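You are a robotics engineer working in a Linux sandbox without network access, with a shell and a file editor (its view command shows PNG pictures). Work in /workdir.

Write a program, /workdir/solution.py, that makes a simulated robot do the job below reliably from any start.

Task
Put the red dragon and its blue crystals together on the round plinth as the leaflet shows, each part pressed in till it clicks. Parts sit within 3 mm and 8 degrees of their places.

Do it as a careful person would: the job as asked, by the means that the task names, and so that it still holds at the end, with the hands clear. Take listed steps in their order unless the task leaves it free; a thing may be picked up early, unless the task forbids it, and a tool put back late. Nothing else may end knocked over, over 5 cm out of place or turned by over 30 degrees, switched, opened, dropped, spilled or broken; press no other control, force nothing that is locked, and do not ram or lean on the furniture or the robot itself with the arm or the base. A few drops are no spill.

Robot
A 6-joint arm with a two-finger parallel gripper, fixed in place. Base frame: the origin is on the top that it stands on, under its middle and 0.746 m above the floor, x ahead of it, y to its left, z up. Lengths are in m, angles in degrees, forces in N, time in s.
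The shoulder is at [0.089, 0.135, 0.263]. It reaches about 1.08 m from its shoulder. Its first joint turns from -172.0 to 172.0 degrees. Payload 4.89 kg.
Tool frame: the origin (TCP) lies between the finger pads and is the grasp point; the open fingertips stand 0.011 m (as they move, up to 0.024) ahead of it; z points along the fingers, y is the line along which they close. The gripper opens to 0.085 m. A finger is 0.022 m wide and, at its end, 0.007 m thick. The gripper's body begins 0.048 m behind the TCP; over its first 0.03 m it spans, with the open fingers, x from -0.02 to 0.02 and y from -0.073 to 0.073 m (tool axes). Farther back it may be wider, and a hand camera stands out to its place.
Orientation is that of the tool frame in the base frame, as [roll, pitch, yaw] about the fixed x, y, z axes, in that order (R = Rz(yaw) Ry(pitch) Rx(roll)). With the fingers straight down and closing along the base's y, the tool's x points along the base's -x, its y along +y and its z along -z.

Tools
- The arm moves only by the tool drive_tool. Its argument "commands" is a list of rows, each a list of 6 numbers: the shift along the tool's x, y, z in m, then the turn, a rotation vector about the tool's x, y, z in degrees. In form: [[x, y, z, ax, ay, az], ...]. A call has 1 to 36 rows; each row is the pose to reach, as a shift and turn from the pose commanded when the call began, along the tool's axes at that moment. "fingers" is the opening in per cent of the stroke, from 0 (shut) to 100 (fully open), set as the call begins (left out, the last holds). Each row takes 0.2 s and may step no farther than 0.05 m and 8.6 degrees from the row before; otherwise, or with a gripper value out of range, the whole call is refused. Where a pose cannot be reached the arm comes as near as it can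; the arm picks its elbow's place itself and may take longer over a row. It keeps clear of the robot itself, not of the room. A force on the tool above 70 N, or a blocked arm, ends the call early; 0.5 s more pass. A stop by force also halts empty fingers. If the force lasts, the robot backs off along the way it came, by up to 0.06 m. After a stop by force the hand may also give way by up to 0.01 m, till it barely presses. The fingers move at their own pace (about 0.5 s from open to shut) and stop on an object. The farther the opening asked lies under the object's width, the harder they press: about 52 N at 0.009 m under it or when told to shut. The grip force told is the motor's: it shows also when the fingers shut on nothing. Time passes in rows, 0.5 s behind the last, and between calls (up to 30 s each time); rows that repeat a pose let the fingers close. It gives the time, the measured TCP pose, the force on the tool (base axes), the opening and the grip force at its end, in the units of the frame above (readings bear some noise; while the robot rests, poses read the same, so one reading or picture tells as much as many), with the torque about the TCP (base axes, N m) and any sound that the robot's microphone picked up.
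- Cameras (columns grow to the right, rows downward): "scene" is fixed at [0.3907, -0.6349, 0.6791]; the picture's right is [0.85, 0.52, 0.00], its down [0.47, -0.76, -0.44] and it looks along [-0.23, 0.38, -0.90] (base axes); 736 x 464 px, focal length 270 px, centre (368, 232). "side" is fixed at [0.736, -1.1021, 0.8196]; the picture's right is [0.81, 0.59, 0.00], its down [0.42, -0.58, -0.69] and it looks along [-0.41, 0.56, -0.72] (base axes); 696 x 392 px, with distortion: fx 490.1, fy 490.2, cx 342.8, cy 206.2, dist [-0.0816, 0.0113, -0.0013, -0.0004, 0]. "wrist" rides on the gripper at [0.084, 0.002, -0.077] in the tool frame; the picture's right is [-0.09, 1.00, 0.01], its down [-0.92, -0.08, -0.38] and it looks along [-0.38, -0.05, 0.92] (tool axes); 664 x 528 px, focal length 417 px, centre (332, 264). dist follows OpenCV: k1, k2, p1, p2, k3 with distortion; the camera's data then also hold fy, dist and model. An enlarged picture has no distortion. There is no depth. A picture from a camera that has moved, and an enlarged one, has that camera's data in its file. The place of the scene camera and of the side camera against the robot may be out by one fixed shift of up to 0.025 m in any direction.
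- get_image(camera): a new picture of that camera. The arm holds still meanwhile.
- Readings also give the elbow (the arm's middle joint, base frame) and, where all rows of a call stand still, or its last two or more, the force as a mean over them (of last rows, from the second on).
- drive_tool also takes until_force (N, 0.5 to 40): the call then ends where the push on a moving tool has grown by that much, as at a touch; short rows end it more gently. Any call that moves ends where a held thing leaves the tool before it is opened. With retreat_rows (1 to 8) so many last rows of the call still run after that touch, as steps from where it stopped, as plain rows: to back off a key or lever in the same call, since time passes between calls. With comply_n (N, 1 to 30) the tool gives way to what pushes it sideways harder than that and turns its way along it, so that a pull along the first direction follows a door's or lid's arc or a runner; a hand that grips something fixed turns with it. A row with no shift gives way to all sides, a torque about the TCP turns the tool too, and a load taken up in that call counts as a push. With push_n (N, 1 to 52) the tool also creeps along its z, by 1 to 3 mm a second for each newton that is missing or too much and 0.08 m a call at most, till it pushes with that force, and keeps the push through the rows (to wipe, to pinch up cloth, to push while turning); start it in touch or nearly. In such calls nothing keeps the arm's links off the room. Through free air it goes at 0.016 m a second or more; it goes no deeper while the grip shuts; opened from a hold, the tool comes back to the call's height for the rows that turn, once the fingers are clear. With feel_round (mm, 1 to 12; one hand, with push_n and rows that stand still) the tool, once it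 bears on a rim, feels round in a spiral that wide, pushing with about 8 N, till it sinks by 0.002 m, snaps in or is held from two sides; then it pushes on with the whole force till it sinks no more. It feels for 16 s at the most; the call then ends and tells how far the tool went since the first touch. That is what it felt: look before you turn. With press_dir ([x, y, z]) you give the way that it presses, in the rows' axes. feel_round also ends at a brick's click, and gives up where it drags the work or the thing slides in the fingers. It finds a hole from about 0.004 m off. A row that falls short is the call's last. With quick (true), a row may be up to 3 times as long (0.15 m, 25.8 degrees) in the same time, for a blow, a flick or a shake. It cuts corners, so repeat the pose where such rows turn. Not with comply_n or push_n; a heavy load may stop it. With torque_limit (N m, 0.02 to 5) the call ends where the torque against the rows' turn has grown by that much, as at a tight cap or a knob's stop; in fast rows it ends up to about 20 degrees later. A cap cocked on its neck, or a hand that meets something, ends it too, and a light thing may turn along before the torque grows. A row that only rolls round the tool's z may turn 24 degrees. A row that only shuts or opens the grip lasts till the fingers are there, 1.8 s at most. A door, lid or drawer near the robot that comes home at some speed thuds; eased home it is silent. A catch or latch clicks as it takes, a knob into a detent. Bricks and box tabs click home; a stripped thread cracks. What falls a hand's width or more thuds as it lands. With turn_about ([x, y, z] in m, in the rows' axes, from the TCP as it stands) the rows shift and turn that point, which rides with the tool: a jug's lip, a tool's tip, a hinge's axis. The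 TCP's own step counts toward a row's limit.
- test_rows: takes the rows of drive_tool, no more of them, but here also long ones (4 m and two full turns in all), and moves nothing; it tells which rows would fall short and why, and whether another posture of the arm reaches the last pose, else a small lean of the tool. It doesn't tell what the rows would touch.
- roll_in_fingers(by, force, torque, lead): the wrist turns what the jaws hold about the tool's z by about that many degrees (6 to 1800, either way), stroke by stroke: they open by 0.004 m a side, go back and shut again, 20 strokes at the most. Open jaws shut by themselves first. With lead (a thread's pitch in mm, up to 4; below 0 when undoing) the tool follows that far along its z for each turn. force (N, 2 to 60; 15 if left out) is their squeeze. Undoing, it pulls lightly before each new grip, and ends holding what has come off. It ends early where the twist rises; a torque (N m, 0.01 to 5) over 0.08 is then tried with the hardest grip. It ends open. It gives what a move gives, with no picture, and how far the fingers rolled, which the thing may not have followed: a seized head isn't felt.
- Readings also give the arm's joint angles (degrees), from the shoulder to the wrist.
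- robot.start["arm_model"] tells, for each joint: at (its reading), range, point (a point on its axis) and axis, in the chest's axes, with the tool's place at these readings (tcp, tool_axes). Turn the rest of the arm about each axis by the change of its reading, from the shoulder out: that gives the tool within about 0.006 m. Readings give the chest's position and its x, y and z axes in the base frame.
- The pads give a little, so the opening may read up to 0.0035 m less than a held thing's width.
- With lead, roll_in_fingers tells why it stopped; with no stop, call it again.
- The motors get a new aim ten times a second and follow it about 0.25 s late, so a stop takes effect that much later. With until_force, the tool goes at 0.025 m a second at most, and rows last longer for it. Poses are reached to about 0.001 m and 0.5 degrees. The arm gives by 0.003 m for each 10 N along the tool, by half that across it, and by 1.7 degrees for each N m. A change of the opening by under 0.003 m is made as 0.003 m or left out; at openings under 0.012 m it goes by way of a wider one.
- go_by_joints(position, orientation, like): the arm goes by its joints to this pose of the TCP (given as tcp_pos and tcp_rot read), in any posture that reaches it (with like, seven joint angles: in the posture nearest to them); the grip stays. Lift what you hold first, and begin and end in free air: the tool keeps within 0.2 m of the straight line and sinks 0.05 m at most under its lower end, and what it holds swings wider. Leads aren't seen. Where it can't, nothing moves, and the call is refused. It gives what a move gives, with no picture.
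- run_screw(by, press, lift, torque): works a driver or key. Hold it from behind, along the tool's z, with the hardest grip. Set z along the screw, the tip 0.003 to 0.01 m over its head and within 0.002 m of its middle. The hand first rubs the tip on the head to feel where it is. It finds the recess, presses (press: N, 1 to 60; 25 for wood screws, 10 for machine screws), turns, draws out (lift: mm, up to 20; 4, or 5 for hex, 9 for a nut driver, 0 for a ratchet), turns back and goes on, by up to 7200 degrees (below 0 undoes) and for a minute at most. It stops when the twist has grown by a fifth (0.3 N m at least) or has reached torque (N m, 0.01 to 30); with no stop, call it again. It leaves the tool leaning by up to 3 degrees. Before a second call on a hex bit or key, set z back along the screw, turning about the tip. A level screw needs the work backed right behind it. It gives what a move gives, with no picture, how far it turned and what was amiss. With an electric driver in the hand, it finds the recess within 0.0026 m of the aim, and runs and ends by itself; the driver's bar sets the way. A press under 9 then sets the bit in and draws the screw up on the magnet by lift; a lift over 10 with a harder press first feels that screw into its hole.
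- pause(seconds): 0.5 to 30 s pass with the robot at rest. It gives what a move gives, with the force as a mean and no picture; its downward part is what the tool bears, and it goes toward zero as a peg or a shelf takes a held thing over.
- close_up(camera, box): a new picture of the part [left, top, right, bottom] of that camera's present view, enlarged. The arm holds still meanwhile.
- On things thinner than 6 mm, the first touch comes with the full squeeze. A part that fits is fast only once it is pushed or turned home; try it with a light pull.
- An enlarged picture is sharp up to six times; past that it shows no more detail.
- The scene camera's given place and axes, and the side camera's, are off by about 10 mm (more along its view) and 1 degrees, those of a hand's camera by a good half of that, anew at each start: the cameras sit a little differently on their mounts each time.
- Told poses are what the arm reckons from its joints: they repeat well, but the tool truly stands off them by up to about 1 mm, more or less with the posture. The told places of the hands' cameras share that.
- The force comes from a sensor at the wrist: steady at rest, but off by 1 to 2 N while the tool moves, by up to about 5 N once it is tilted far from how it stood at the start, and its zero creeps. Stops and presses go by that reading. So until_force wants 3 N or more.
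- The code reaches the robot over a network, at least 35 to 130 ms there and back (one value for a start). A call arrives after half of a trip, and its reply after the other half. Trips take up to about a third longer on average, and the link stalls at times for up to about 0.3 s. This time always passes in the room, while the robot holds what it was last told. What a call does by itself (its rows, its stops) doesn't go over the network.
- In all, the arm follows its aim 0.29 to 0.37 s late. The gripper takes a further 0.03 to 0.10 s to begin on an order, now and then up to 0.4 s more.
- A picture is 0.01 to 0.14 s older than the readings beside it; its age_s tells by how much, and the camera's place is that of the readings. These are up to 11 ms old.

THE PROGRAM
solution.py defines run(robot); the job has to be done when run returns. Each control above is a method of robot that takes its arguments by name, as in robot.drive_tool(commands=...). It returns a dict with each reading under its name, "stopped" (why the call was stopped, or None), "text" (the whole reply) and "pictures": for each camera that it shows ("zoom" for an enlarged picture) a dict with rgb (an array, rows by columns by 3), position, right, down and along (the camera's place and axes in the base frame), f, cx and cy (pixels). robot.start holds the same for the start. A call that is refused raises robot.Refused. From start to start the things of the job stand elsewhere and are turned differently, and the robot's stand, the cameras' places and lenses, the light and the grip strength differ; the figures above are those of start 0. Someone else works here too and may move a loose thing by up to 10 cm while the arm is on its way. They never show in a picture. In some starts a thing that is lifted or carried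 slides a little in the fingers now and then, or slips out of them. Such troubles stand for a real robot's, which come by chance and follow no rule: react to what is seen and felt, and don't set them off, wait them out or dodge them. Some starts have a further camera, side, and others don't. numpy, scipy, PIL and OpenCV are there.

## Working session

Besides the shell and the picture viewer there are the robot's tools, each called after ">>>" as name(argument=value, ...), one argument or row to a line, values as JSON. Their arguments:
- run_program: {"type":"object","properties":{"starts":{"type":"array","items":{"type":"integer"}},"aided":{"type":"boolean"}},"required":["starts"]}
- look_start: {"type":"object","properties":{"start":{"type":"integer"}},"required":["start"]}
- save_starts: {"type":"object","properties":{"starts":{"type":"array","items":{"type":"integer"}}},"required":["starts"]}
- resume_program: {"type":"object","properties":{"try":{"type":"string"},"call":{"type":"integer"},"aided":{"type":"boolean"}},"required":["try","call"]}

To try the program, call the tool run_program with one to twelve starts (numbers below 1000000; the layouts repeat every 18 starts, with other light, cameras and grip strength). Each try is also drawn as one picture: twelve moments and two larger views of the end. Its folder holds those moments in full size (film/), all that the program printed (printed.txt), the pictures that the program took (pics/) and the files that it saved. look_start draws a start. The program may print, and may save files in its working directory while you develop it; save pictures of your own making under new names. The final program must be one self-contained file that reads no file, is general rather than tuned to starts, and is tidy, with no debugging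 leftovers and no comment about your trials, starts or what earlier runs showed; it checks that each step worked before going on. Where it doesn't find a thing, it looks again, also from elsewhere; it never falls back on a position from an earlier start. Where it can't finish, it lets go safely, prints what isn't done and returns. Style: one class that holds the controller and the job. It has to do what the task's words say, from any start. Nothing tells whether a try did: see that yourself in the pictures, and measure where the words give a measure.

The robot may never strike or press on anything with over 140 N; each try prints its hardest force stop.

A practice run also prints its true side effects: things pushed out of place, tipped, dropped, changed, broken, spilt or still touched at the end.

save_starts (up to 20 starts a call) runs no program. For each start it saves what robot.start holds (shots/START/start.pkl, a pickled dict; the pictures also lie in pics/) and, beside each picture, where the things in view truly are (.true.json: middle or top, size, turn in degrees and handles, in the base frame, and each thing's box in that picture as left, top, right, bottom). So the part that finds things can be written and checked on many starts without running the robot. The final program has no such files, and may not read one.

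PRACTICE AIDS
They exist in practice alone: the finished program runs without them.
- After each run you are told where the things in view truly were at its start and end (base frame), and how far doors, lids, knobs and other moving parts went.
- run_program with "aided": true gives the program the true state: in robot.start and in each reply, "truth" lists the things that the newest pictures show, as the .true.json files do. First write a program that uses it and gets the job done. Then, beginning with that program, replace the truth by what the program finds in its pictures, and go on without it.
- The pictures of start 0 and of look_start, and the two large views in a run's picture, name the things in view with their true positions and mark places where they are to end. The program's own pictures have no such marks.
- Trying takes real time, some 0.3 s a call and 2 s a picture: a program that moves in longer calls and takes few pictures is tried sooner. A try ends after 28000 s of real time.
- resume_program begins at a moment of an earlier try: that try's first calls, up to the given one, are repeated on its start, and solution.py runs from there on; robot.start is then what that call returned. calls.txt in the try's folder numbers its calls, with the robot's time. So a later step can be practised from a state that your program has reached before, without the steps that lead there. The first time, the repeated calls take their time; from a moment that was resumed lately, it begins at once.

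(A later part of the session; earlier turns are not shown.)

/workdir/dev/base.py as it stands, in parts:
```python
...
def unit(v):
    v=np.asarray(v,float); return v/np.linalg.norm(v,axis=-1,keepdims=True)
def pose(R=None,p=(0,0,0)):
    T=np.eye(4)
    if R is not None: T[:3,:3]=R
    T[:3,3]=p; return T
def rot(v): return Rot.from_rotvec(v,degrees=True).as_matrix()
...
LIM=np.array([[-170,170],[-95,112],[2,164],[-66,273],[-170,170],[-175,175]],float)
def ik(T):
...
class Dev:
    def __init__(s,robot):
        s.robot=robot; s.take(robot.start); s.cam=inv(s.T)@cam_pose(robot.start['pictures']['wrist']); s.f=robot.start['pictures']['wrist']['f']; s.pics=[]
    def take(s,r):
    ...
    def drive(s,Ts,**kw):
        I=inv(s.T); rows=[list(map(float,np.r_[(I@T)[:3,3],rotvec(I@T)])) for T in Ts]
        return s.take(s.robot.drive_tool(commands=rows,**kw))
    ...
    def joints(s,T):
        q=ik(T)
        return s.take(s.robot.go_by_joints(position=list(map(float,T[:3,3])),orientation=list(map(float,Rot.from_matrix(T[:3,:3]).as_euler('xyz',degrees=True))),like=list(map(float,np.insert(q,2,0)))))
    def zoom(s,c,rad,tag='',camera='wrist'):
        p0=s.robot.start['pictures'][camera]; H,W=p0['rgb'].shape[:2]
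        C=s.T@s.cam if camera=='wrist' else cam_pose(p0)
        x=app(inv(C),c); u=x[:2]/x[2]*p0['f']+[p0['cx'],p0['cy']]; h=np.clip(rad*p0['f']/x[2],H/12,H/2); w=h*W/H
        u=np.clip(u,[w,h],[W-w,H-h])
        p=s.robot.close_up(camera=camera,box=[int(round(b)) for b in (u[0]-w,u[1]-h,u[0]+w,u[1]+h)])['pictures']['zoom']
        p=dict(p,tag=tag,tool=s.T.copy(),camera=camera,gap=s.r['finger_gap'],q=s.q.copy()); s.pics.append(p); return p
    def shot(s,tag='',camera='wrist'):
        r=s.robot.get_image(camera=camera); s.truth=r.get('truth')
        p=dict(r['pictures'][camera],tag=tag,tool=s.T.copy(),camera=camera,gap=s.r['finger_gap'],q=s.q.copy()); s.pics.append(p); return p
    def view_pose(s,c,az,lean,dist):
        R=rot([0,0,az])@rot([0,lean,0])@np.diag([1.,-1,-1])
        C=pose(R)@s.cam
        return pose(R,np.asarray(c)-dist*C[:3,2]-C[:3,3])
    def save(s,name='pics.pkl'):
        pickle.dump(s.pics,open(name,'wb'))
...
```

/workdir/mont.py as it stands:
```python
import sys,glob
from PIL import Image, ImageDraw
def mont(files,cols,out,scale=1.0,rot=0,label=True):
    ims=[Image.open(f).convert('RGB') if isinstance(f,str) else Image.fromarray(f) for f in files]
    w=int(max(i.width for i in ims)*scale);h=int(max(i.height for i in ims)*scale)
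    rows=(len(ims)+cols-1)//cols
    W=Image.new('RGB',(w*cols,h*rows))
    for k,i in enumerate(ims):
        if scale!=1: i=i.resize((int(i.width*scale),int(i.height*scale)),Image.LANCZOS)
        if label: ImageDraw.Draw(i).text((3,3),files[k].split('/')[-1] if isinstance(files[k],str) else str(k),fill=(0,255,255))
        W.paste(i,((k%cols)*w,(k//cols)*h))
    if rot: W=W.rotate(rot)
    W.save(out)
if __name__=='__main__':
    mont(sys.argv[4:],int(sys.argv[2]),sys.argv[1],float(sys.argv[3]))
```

View /workdir/v/neck.png

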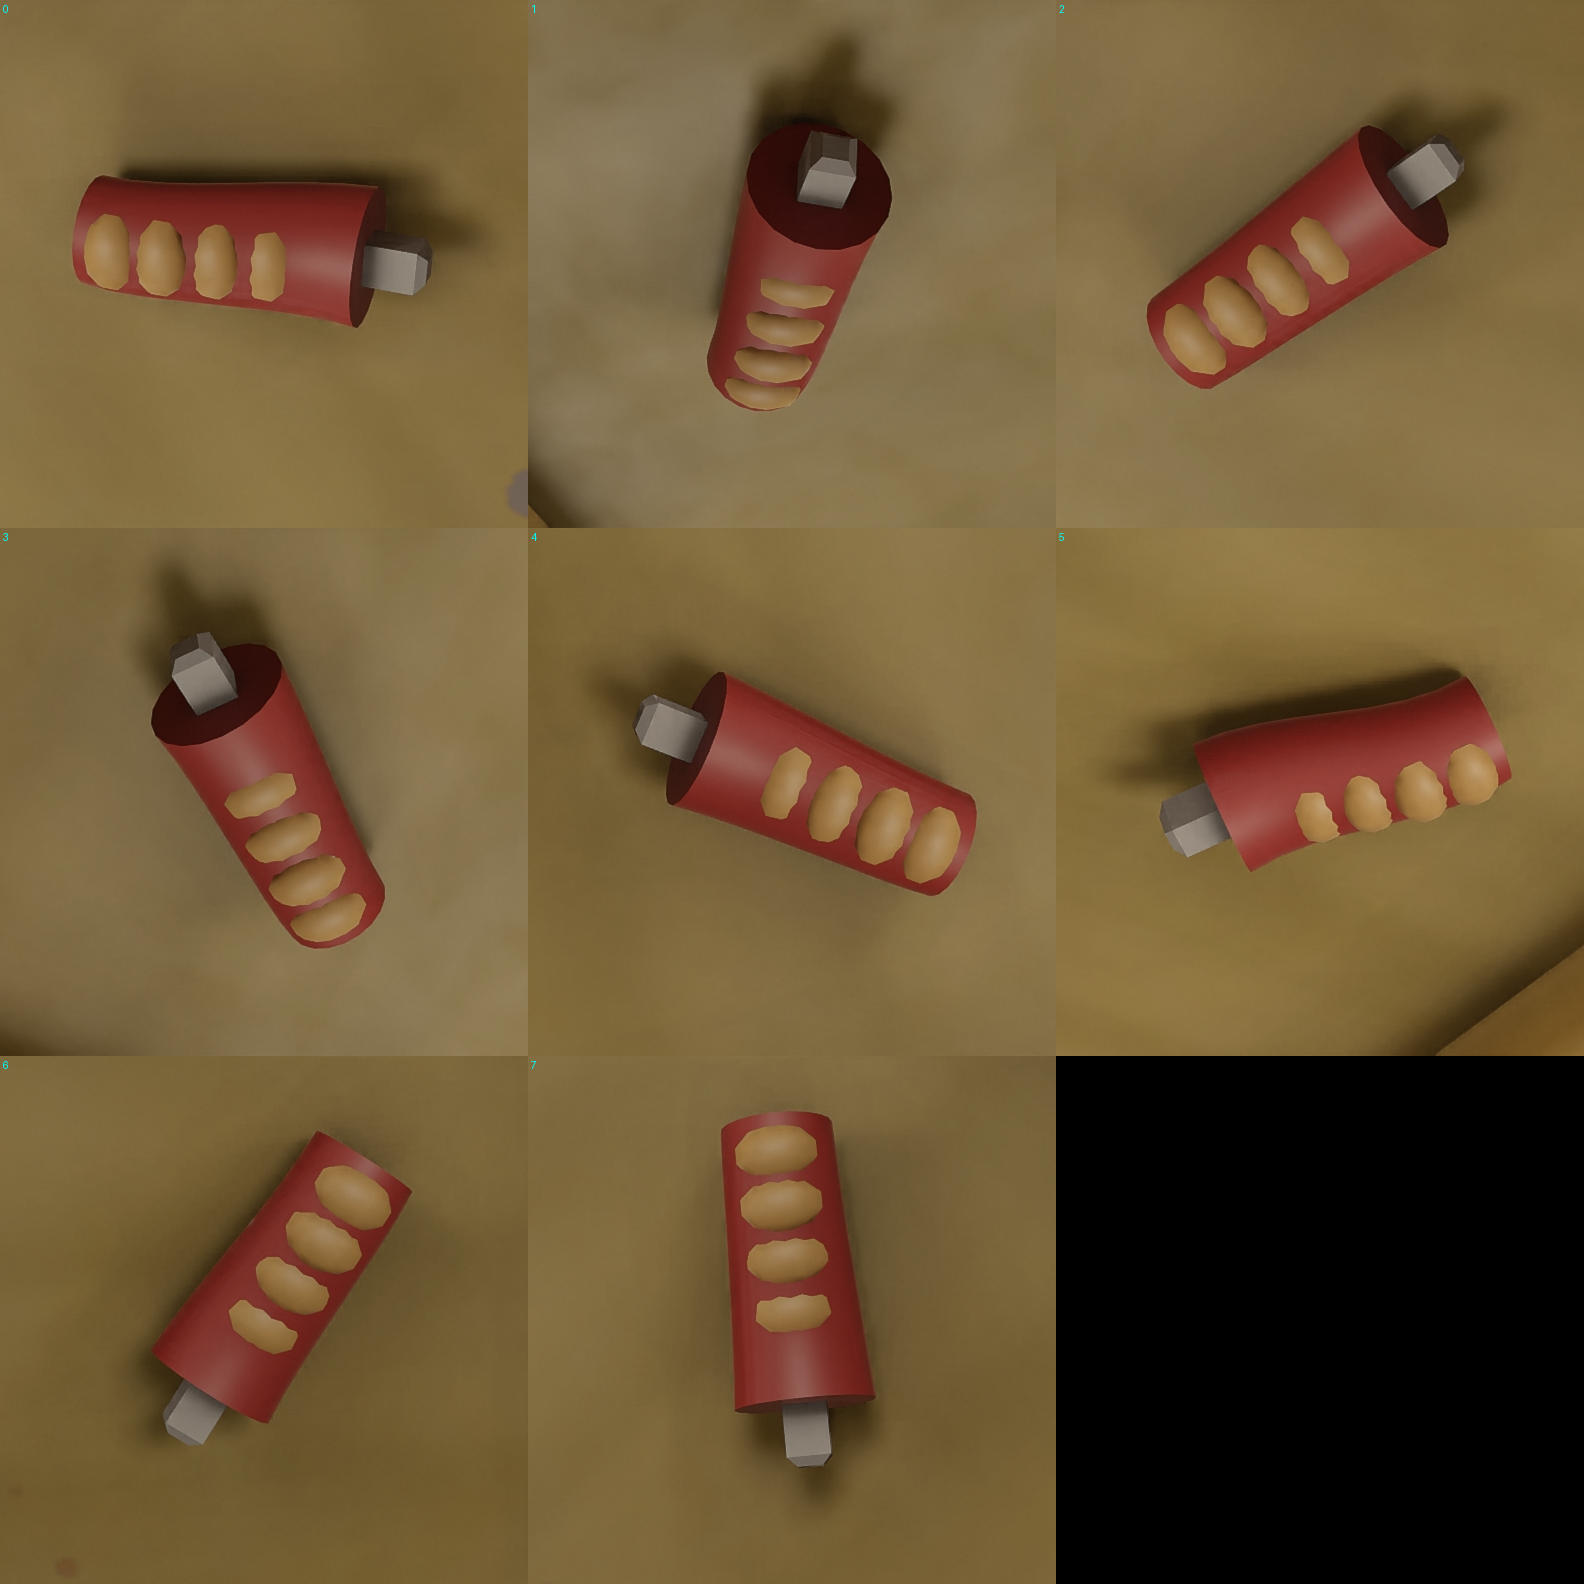

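View /workdir/v/head.png

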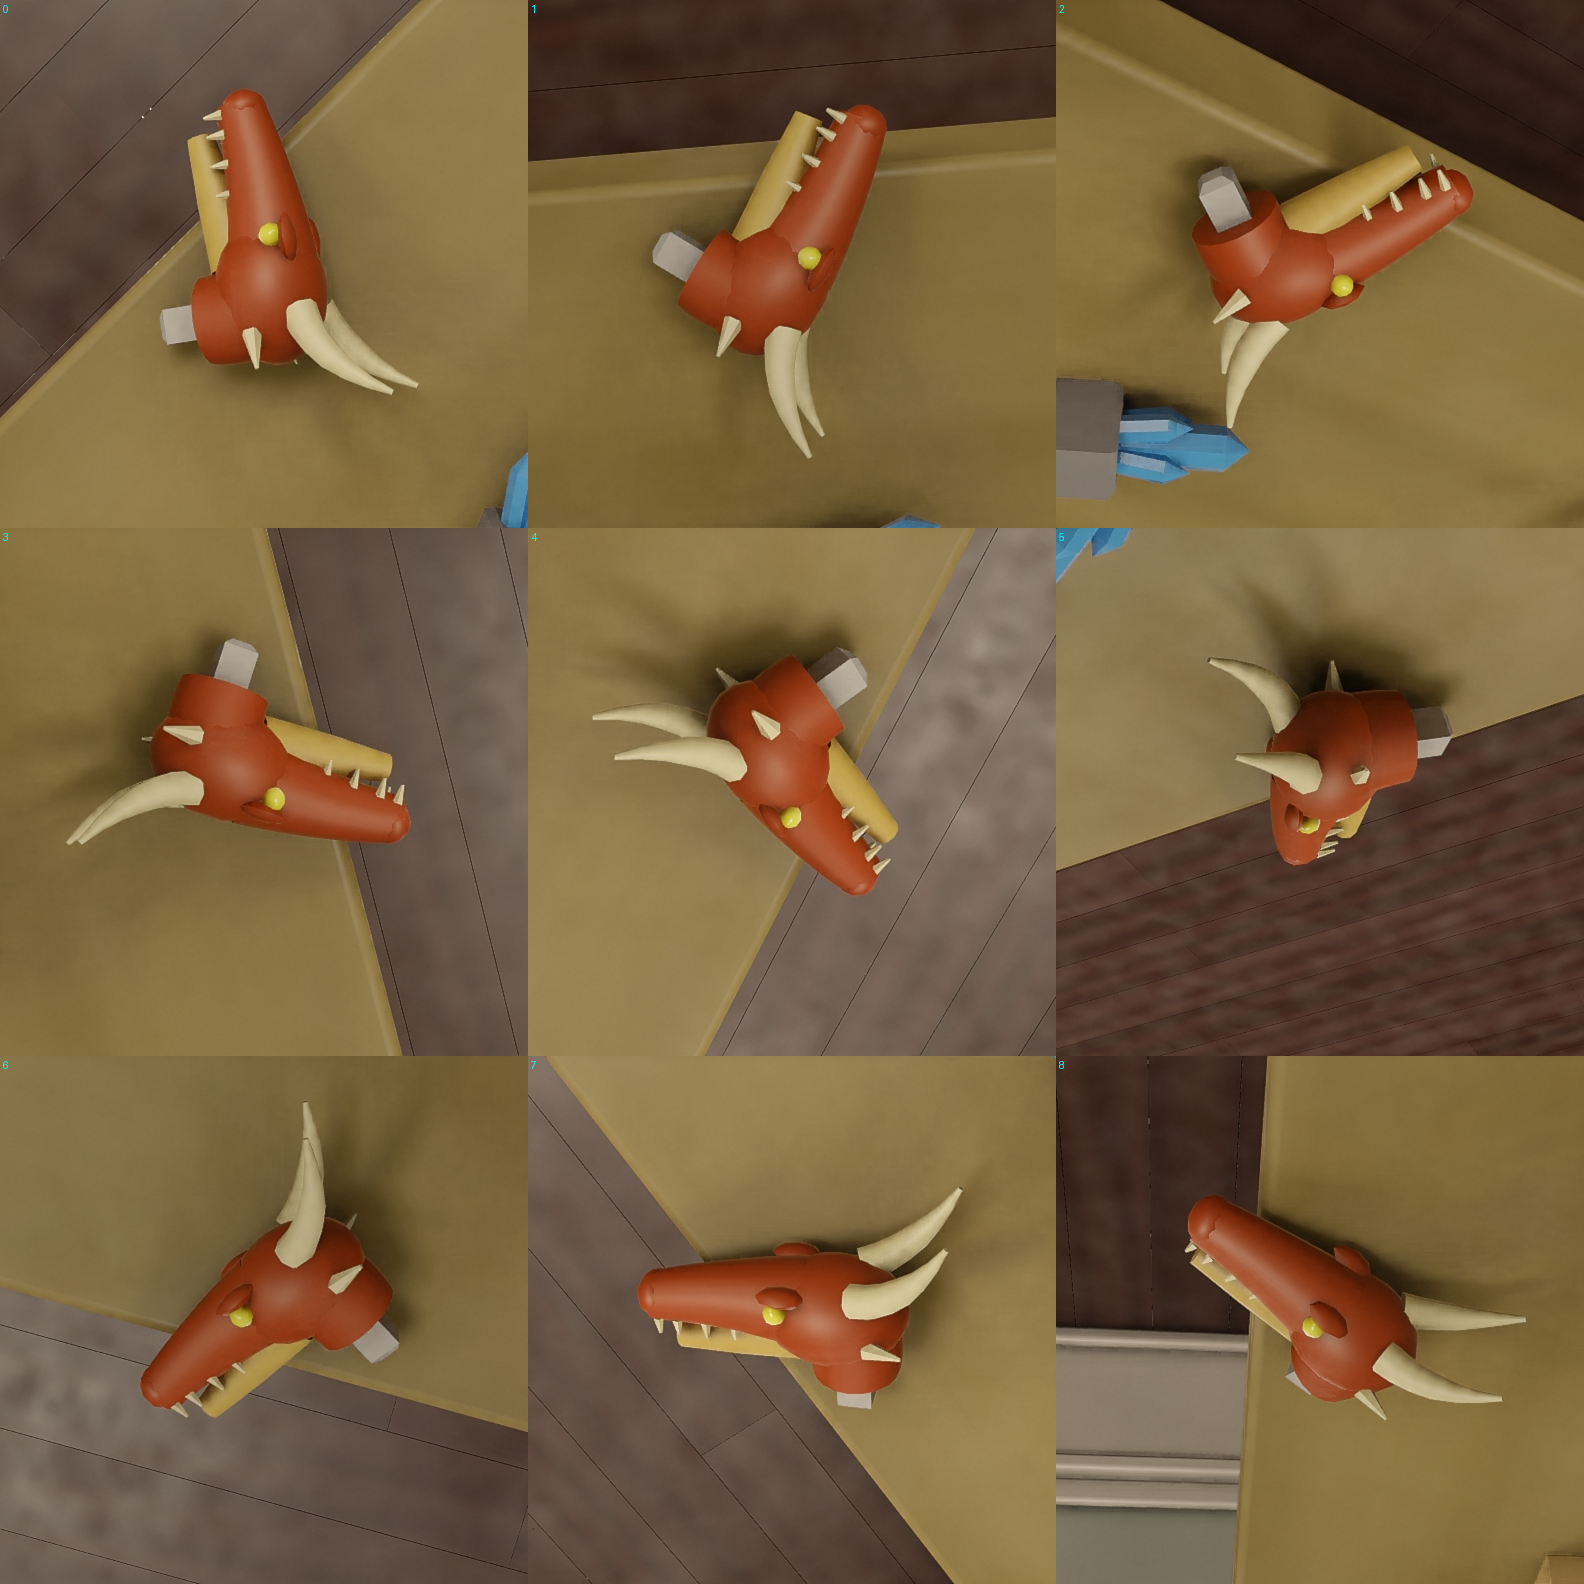

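View /workdir/v/body.png

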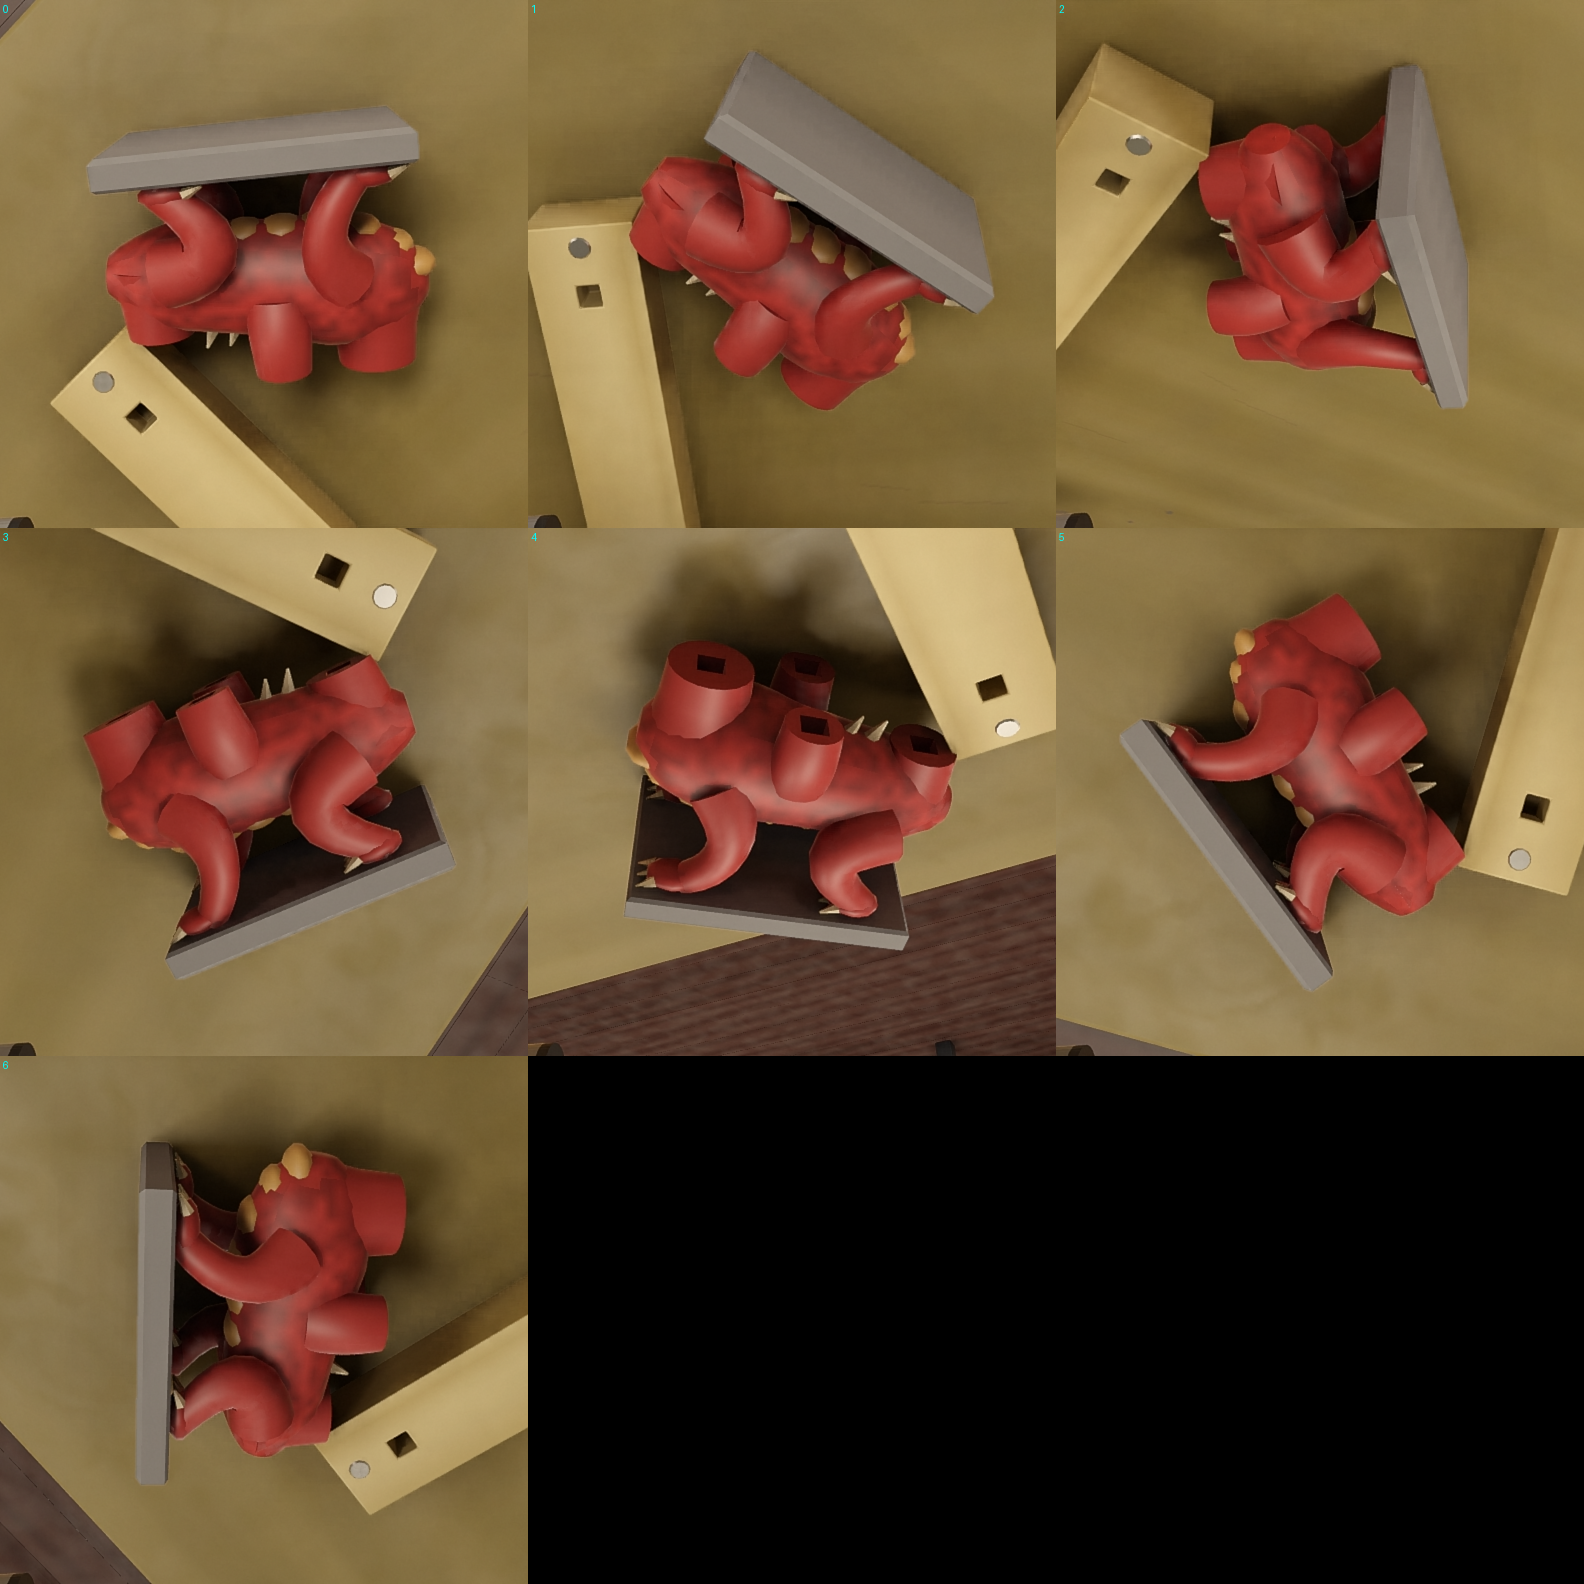

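```bash
cd /workdir && python3 -c "
from mont import *
import pickle
P=pickle.load(open('runs/005_start0/pics.pkl','rb'))
g=lambda n:[p['rgb'][:,68:-68] for p in P if p['tag']==n]
mont(g('plinth')[:6],3,'v/a.png')
mont(g('tail')[:4]+g('crystal')[:4]+g('wing')[:4],4,'v/b.png',0.8)
"
```

```text
(no output)
```

View /workdir/v/a.png

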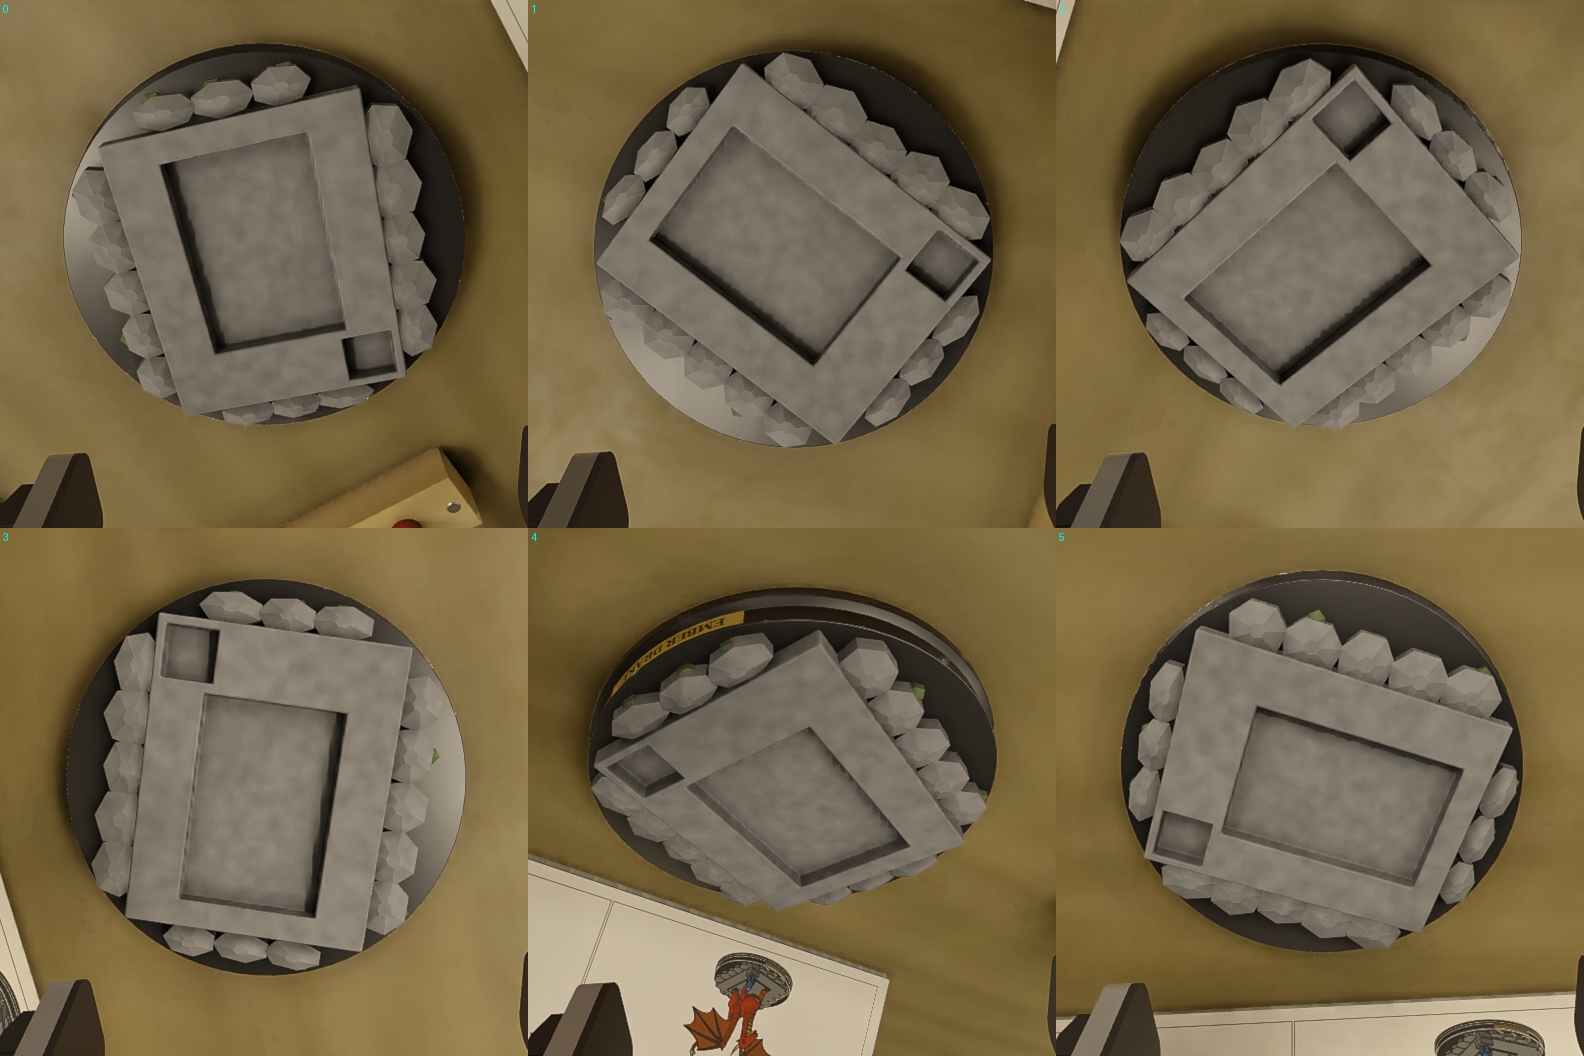

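View /workdir/v/b.png

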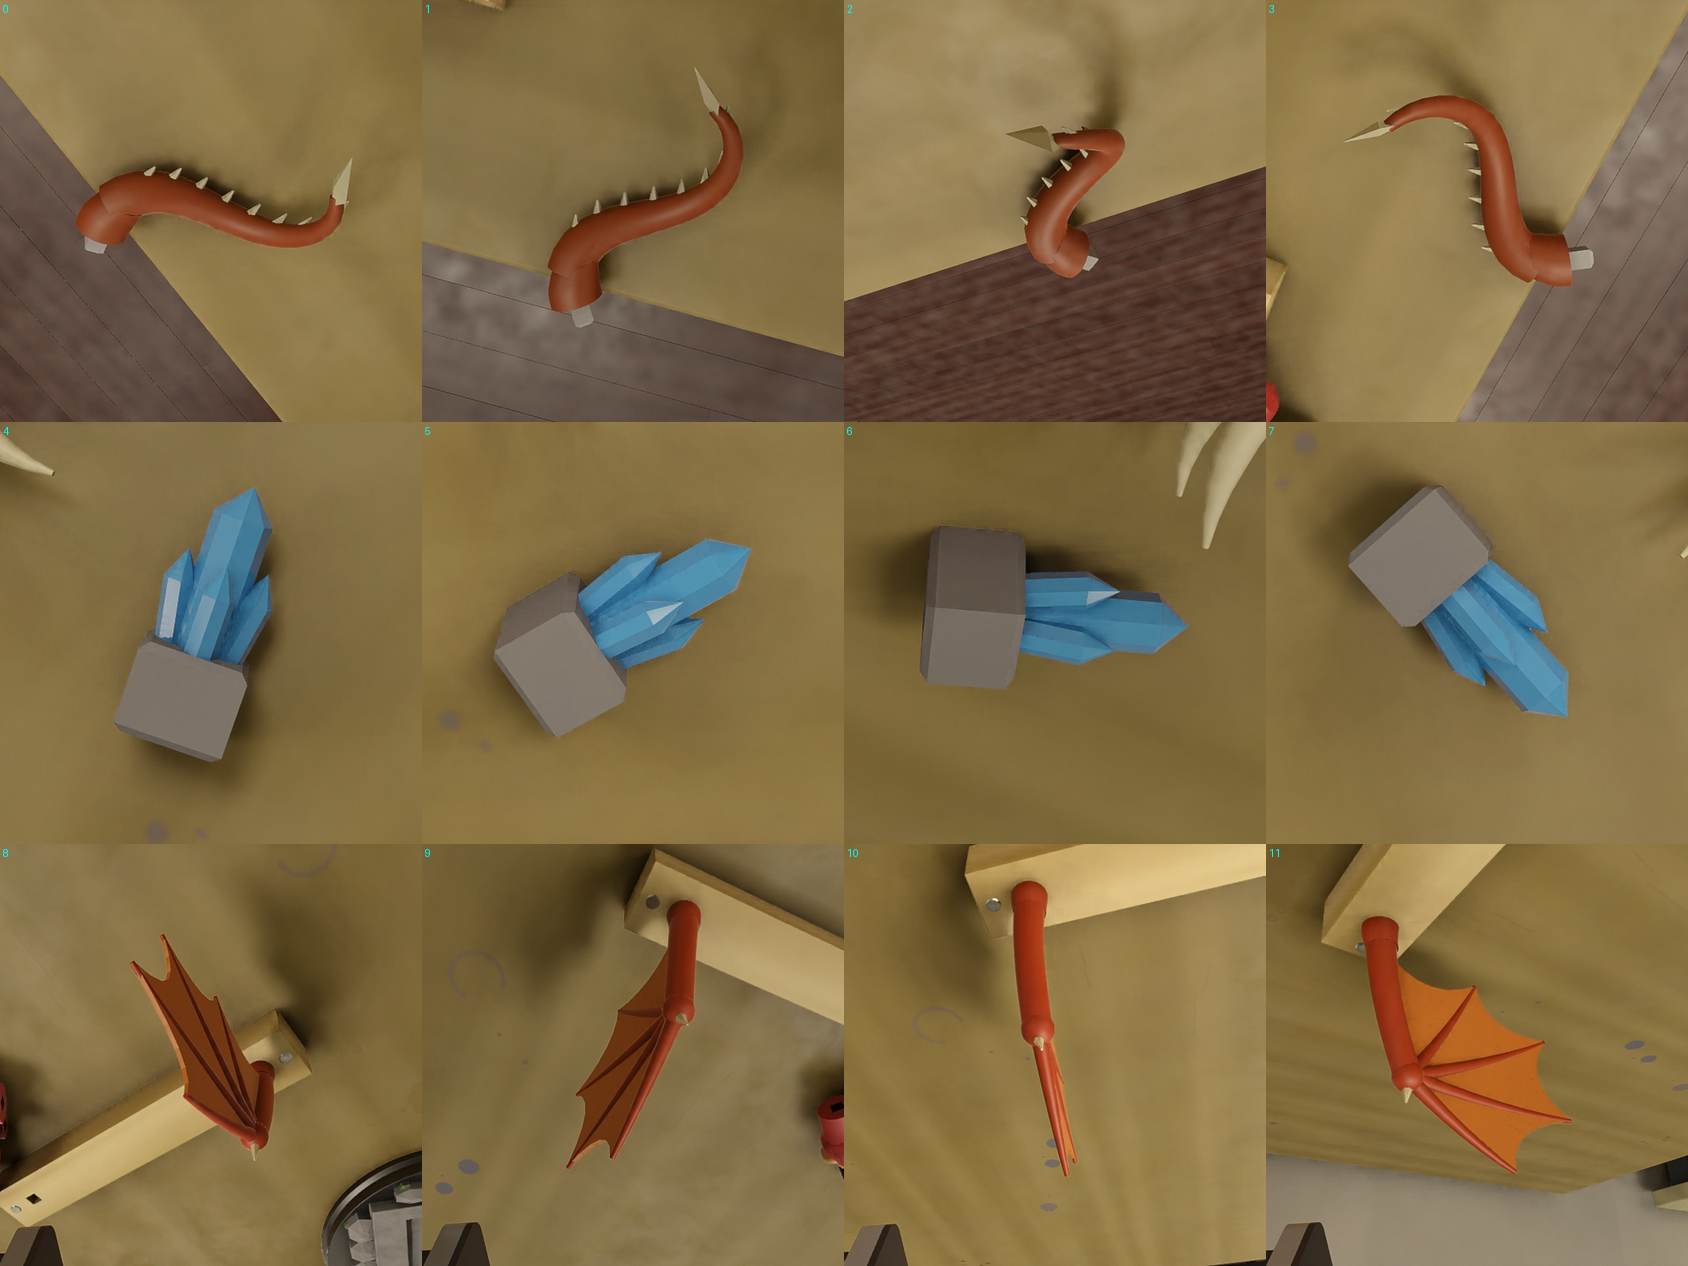

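```bash
cd /workdir && cat > solution.py <<'EOF'
import sys; sys.path.insert(0,'/workdir/dev')
from base import *
def run(robot):
    d=Dev(robot); t0=time.time()
    tr={}
    for t in robot.start['truth']:
        n=t['name'].replace('dragon ','').replace(' cluster',''); tr[n+'2' if n in tr else n]=t
    for c,p in robot.start['pictures'].items(): d.pics.append(dict(p,tag='start',camera=c,tool=d.T.copy(),gap=d.r['finger_gap'],q=d.q.copy()))
    pc=np.array(tr['plinth']['centre'])
    u=unit(np.array(tr['wing']['centre'])-tr['wing2']['centre']); mid=(np.array(tr['wing']['centre'])+tr['wing2']['centre'])/2
    if u@mid<0: u=-u
    def go(c,q6,lean,dist):
        az=np.degrees(np.arctan2(c[1],c[0]-0.06))-14+180-q6
        best=None
        for out in range(0,50,5):
            T=d.view_pose(c,az,lean,dist)
            e=unit([c[0],c[1],0]); M=pose(None,c)@pose(rot(np.cross(e,[0,0,1])*out))@pose(None,-np.array(c))
            T=M@T; q=ik(T)
            if q is not None and q[2]>20 and (q>LIM[:,0]).all() and (q<LIM[:,1]).all():
                if T[2,3]<0.17: return False
                try: d.joints(T)
                except robot.Refused as e: print(e); return False
                d.drive([d.T]); return True
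        return False
    for k in (-1,0,1):
        if go(pc+u*k*0.22,0,-15,0.5): d.shot('over')
    for q6,lean in [(-130,0),(-45,10),(45,-15),(130,5)]:
        if go(pc,q6,lean,0.33): d.zoom(pc,0.11,tag='plinth')
    sg=-1
    for n in ['crystal','neck','head','wing','wing2','tail','body']:
        if n not in tr: continue
        t=tr[n]; c=np.array(t['centre'])
        for q6,lean in [(-110,5),(0,15),(110,5)][::sg]:
            if go(c,q6,lean,0.32): d.zoom(c,np.linalg.norm(t['size'])*0.5+0.012,tag=n)
        sg=-sg
    d.save(); pickle.dump(tr,open('truth.pkl','wb')); print(time.time()-t0,len(d.pics))
EOF
```

```text
(no output)
```

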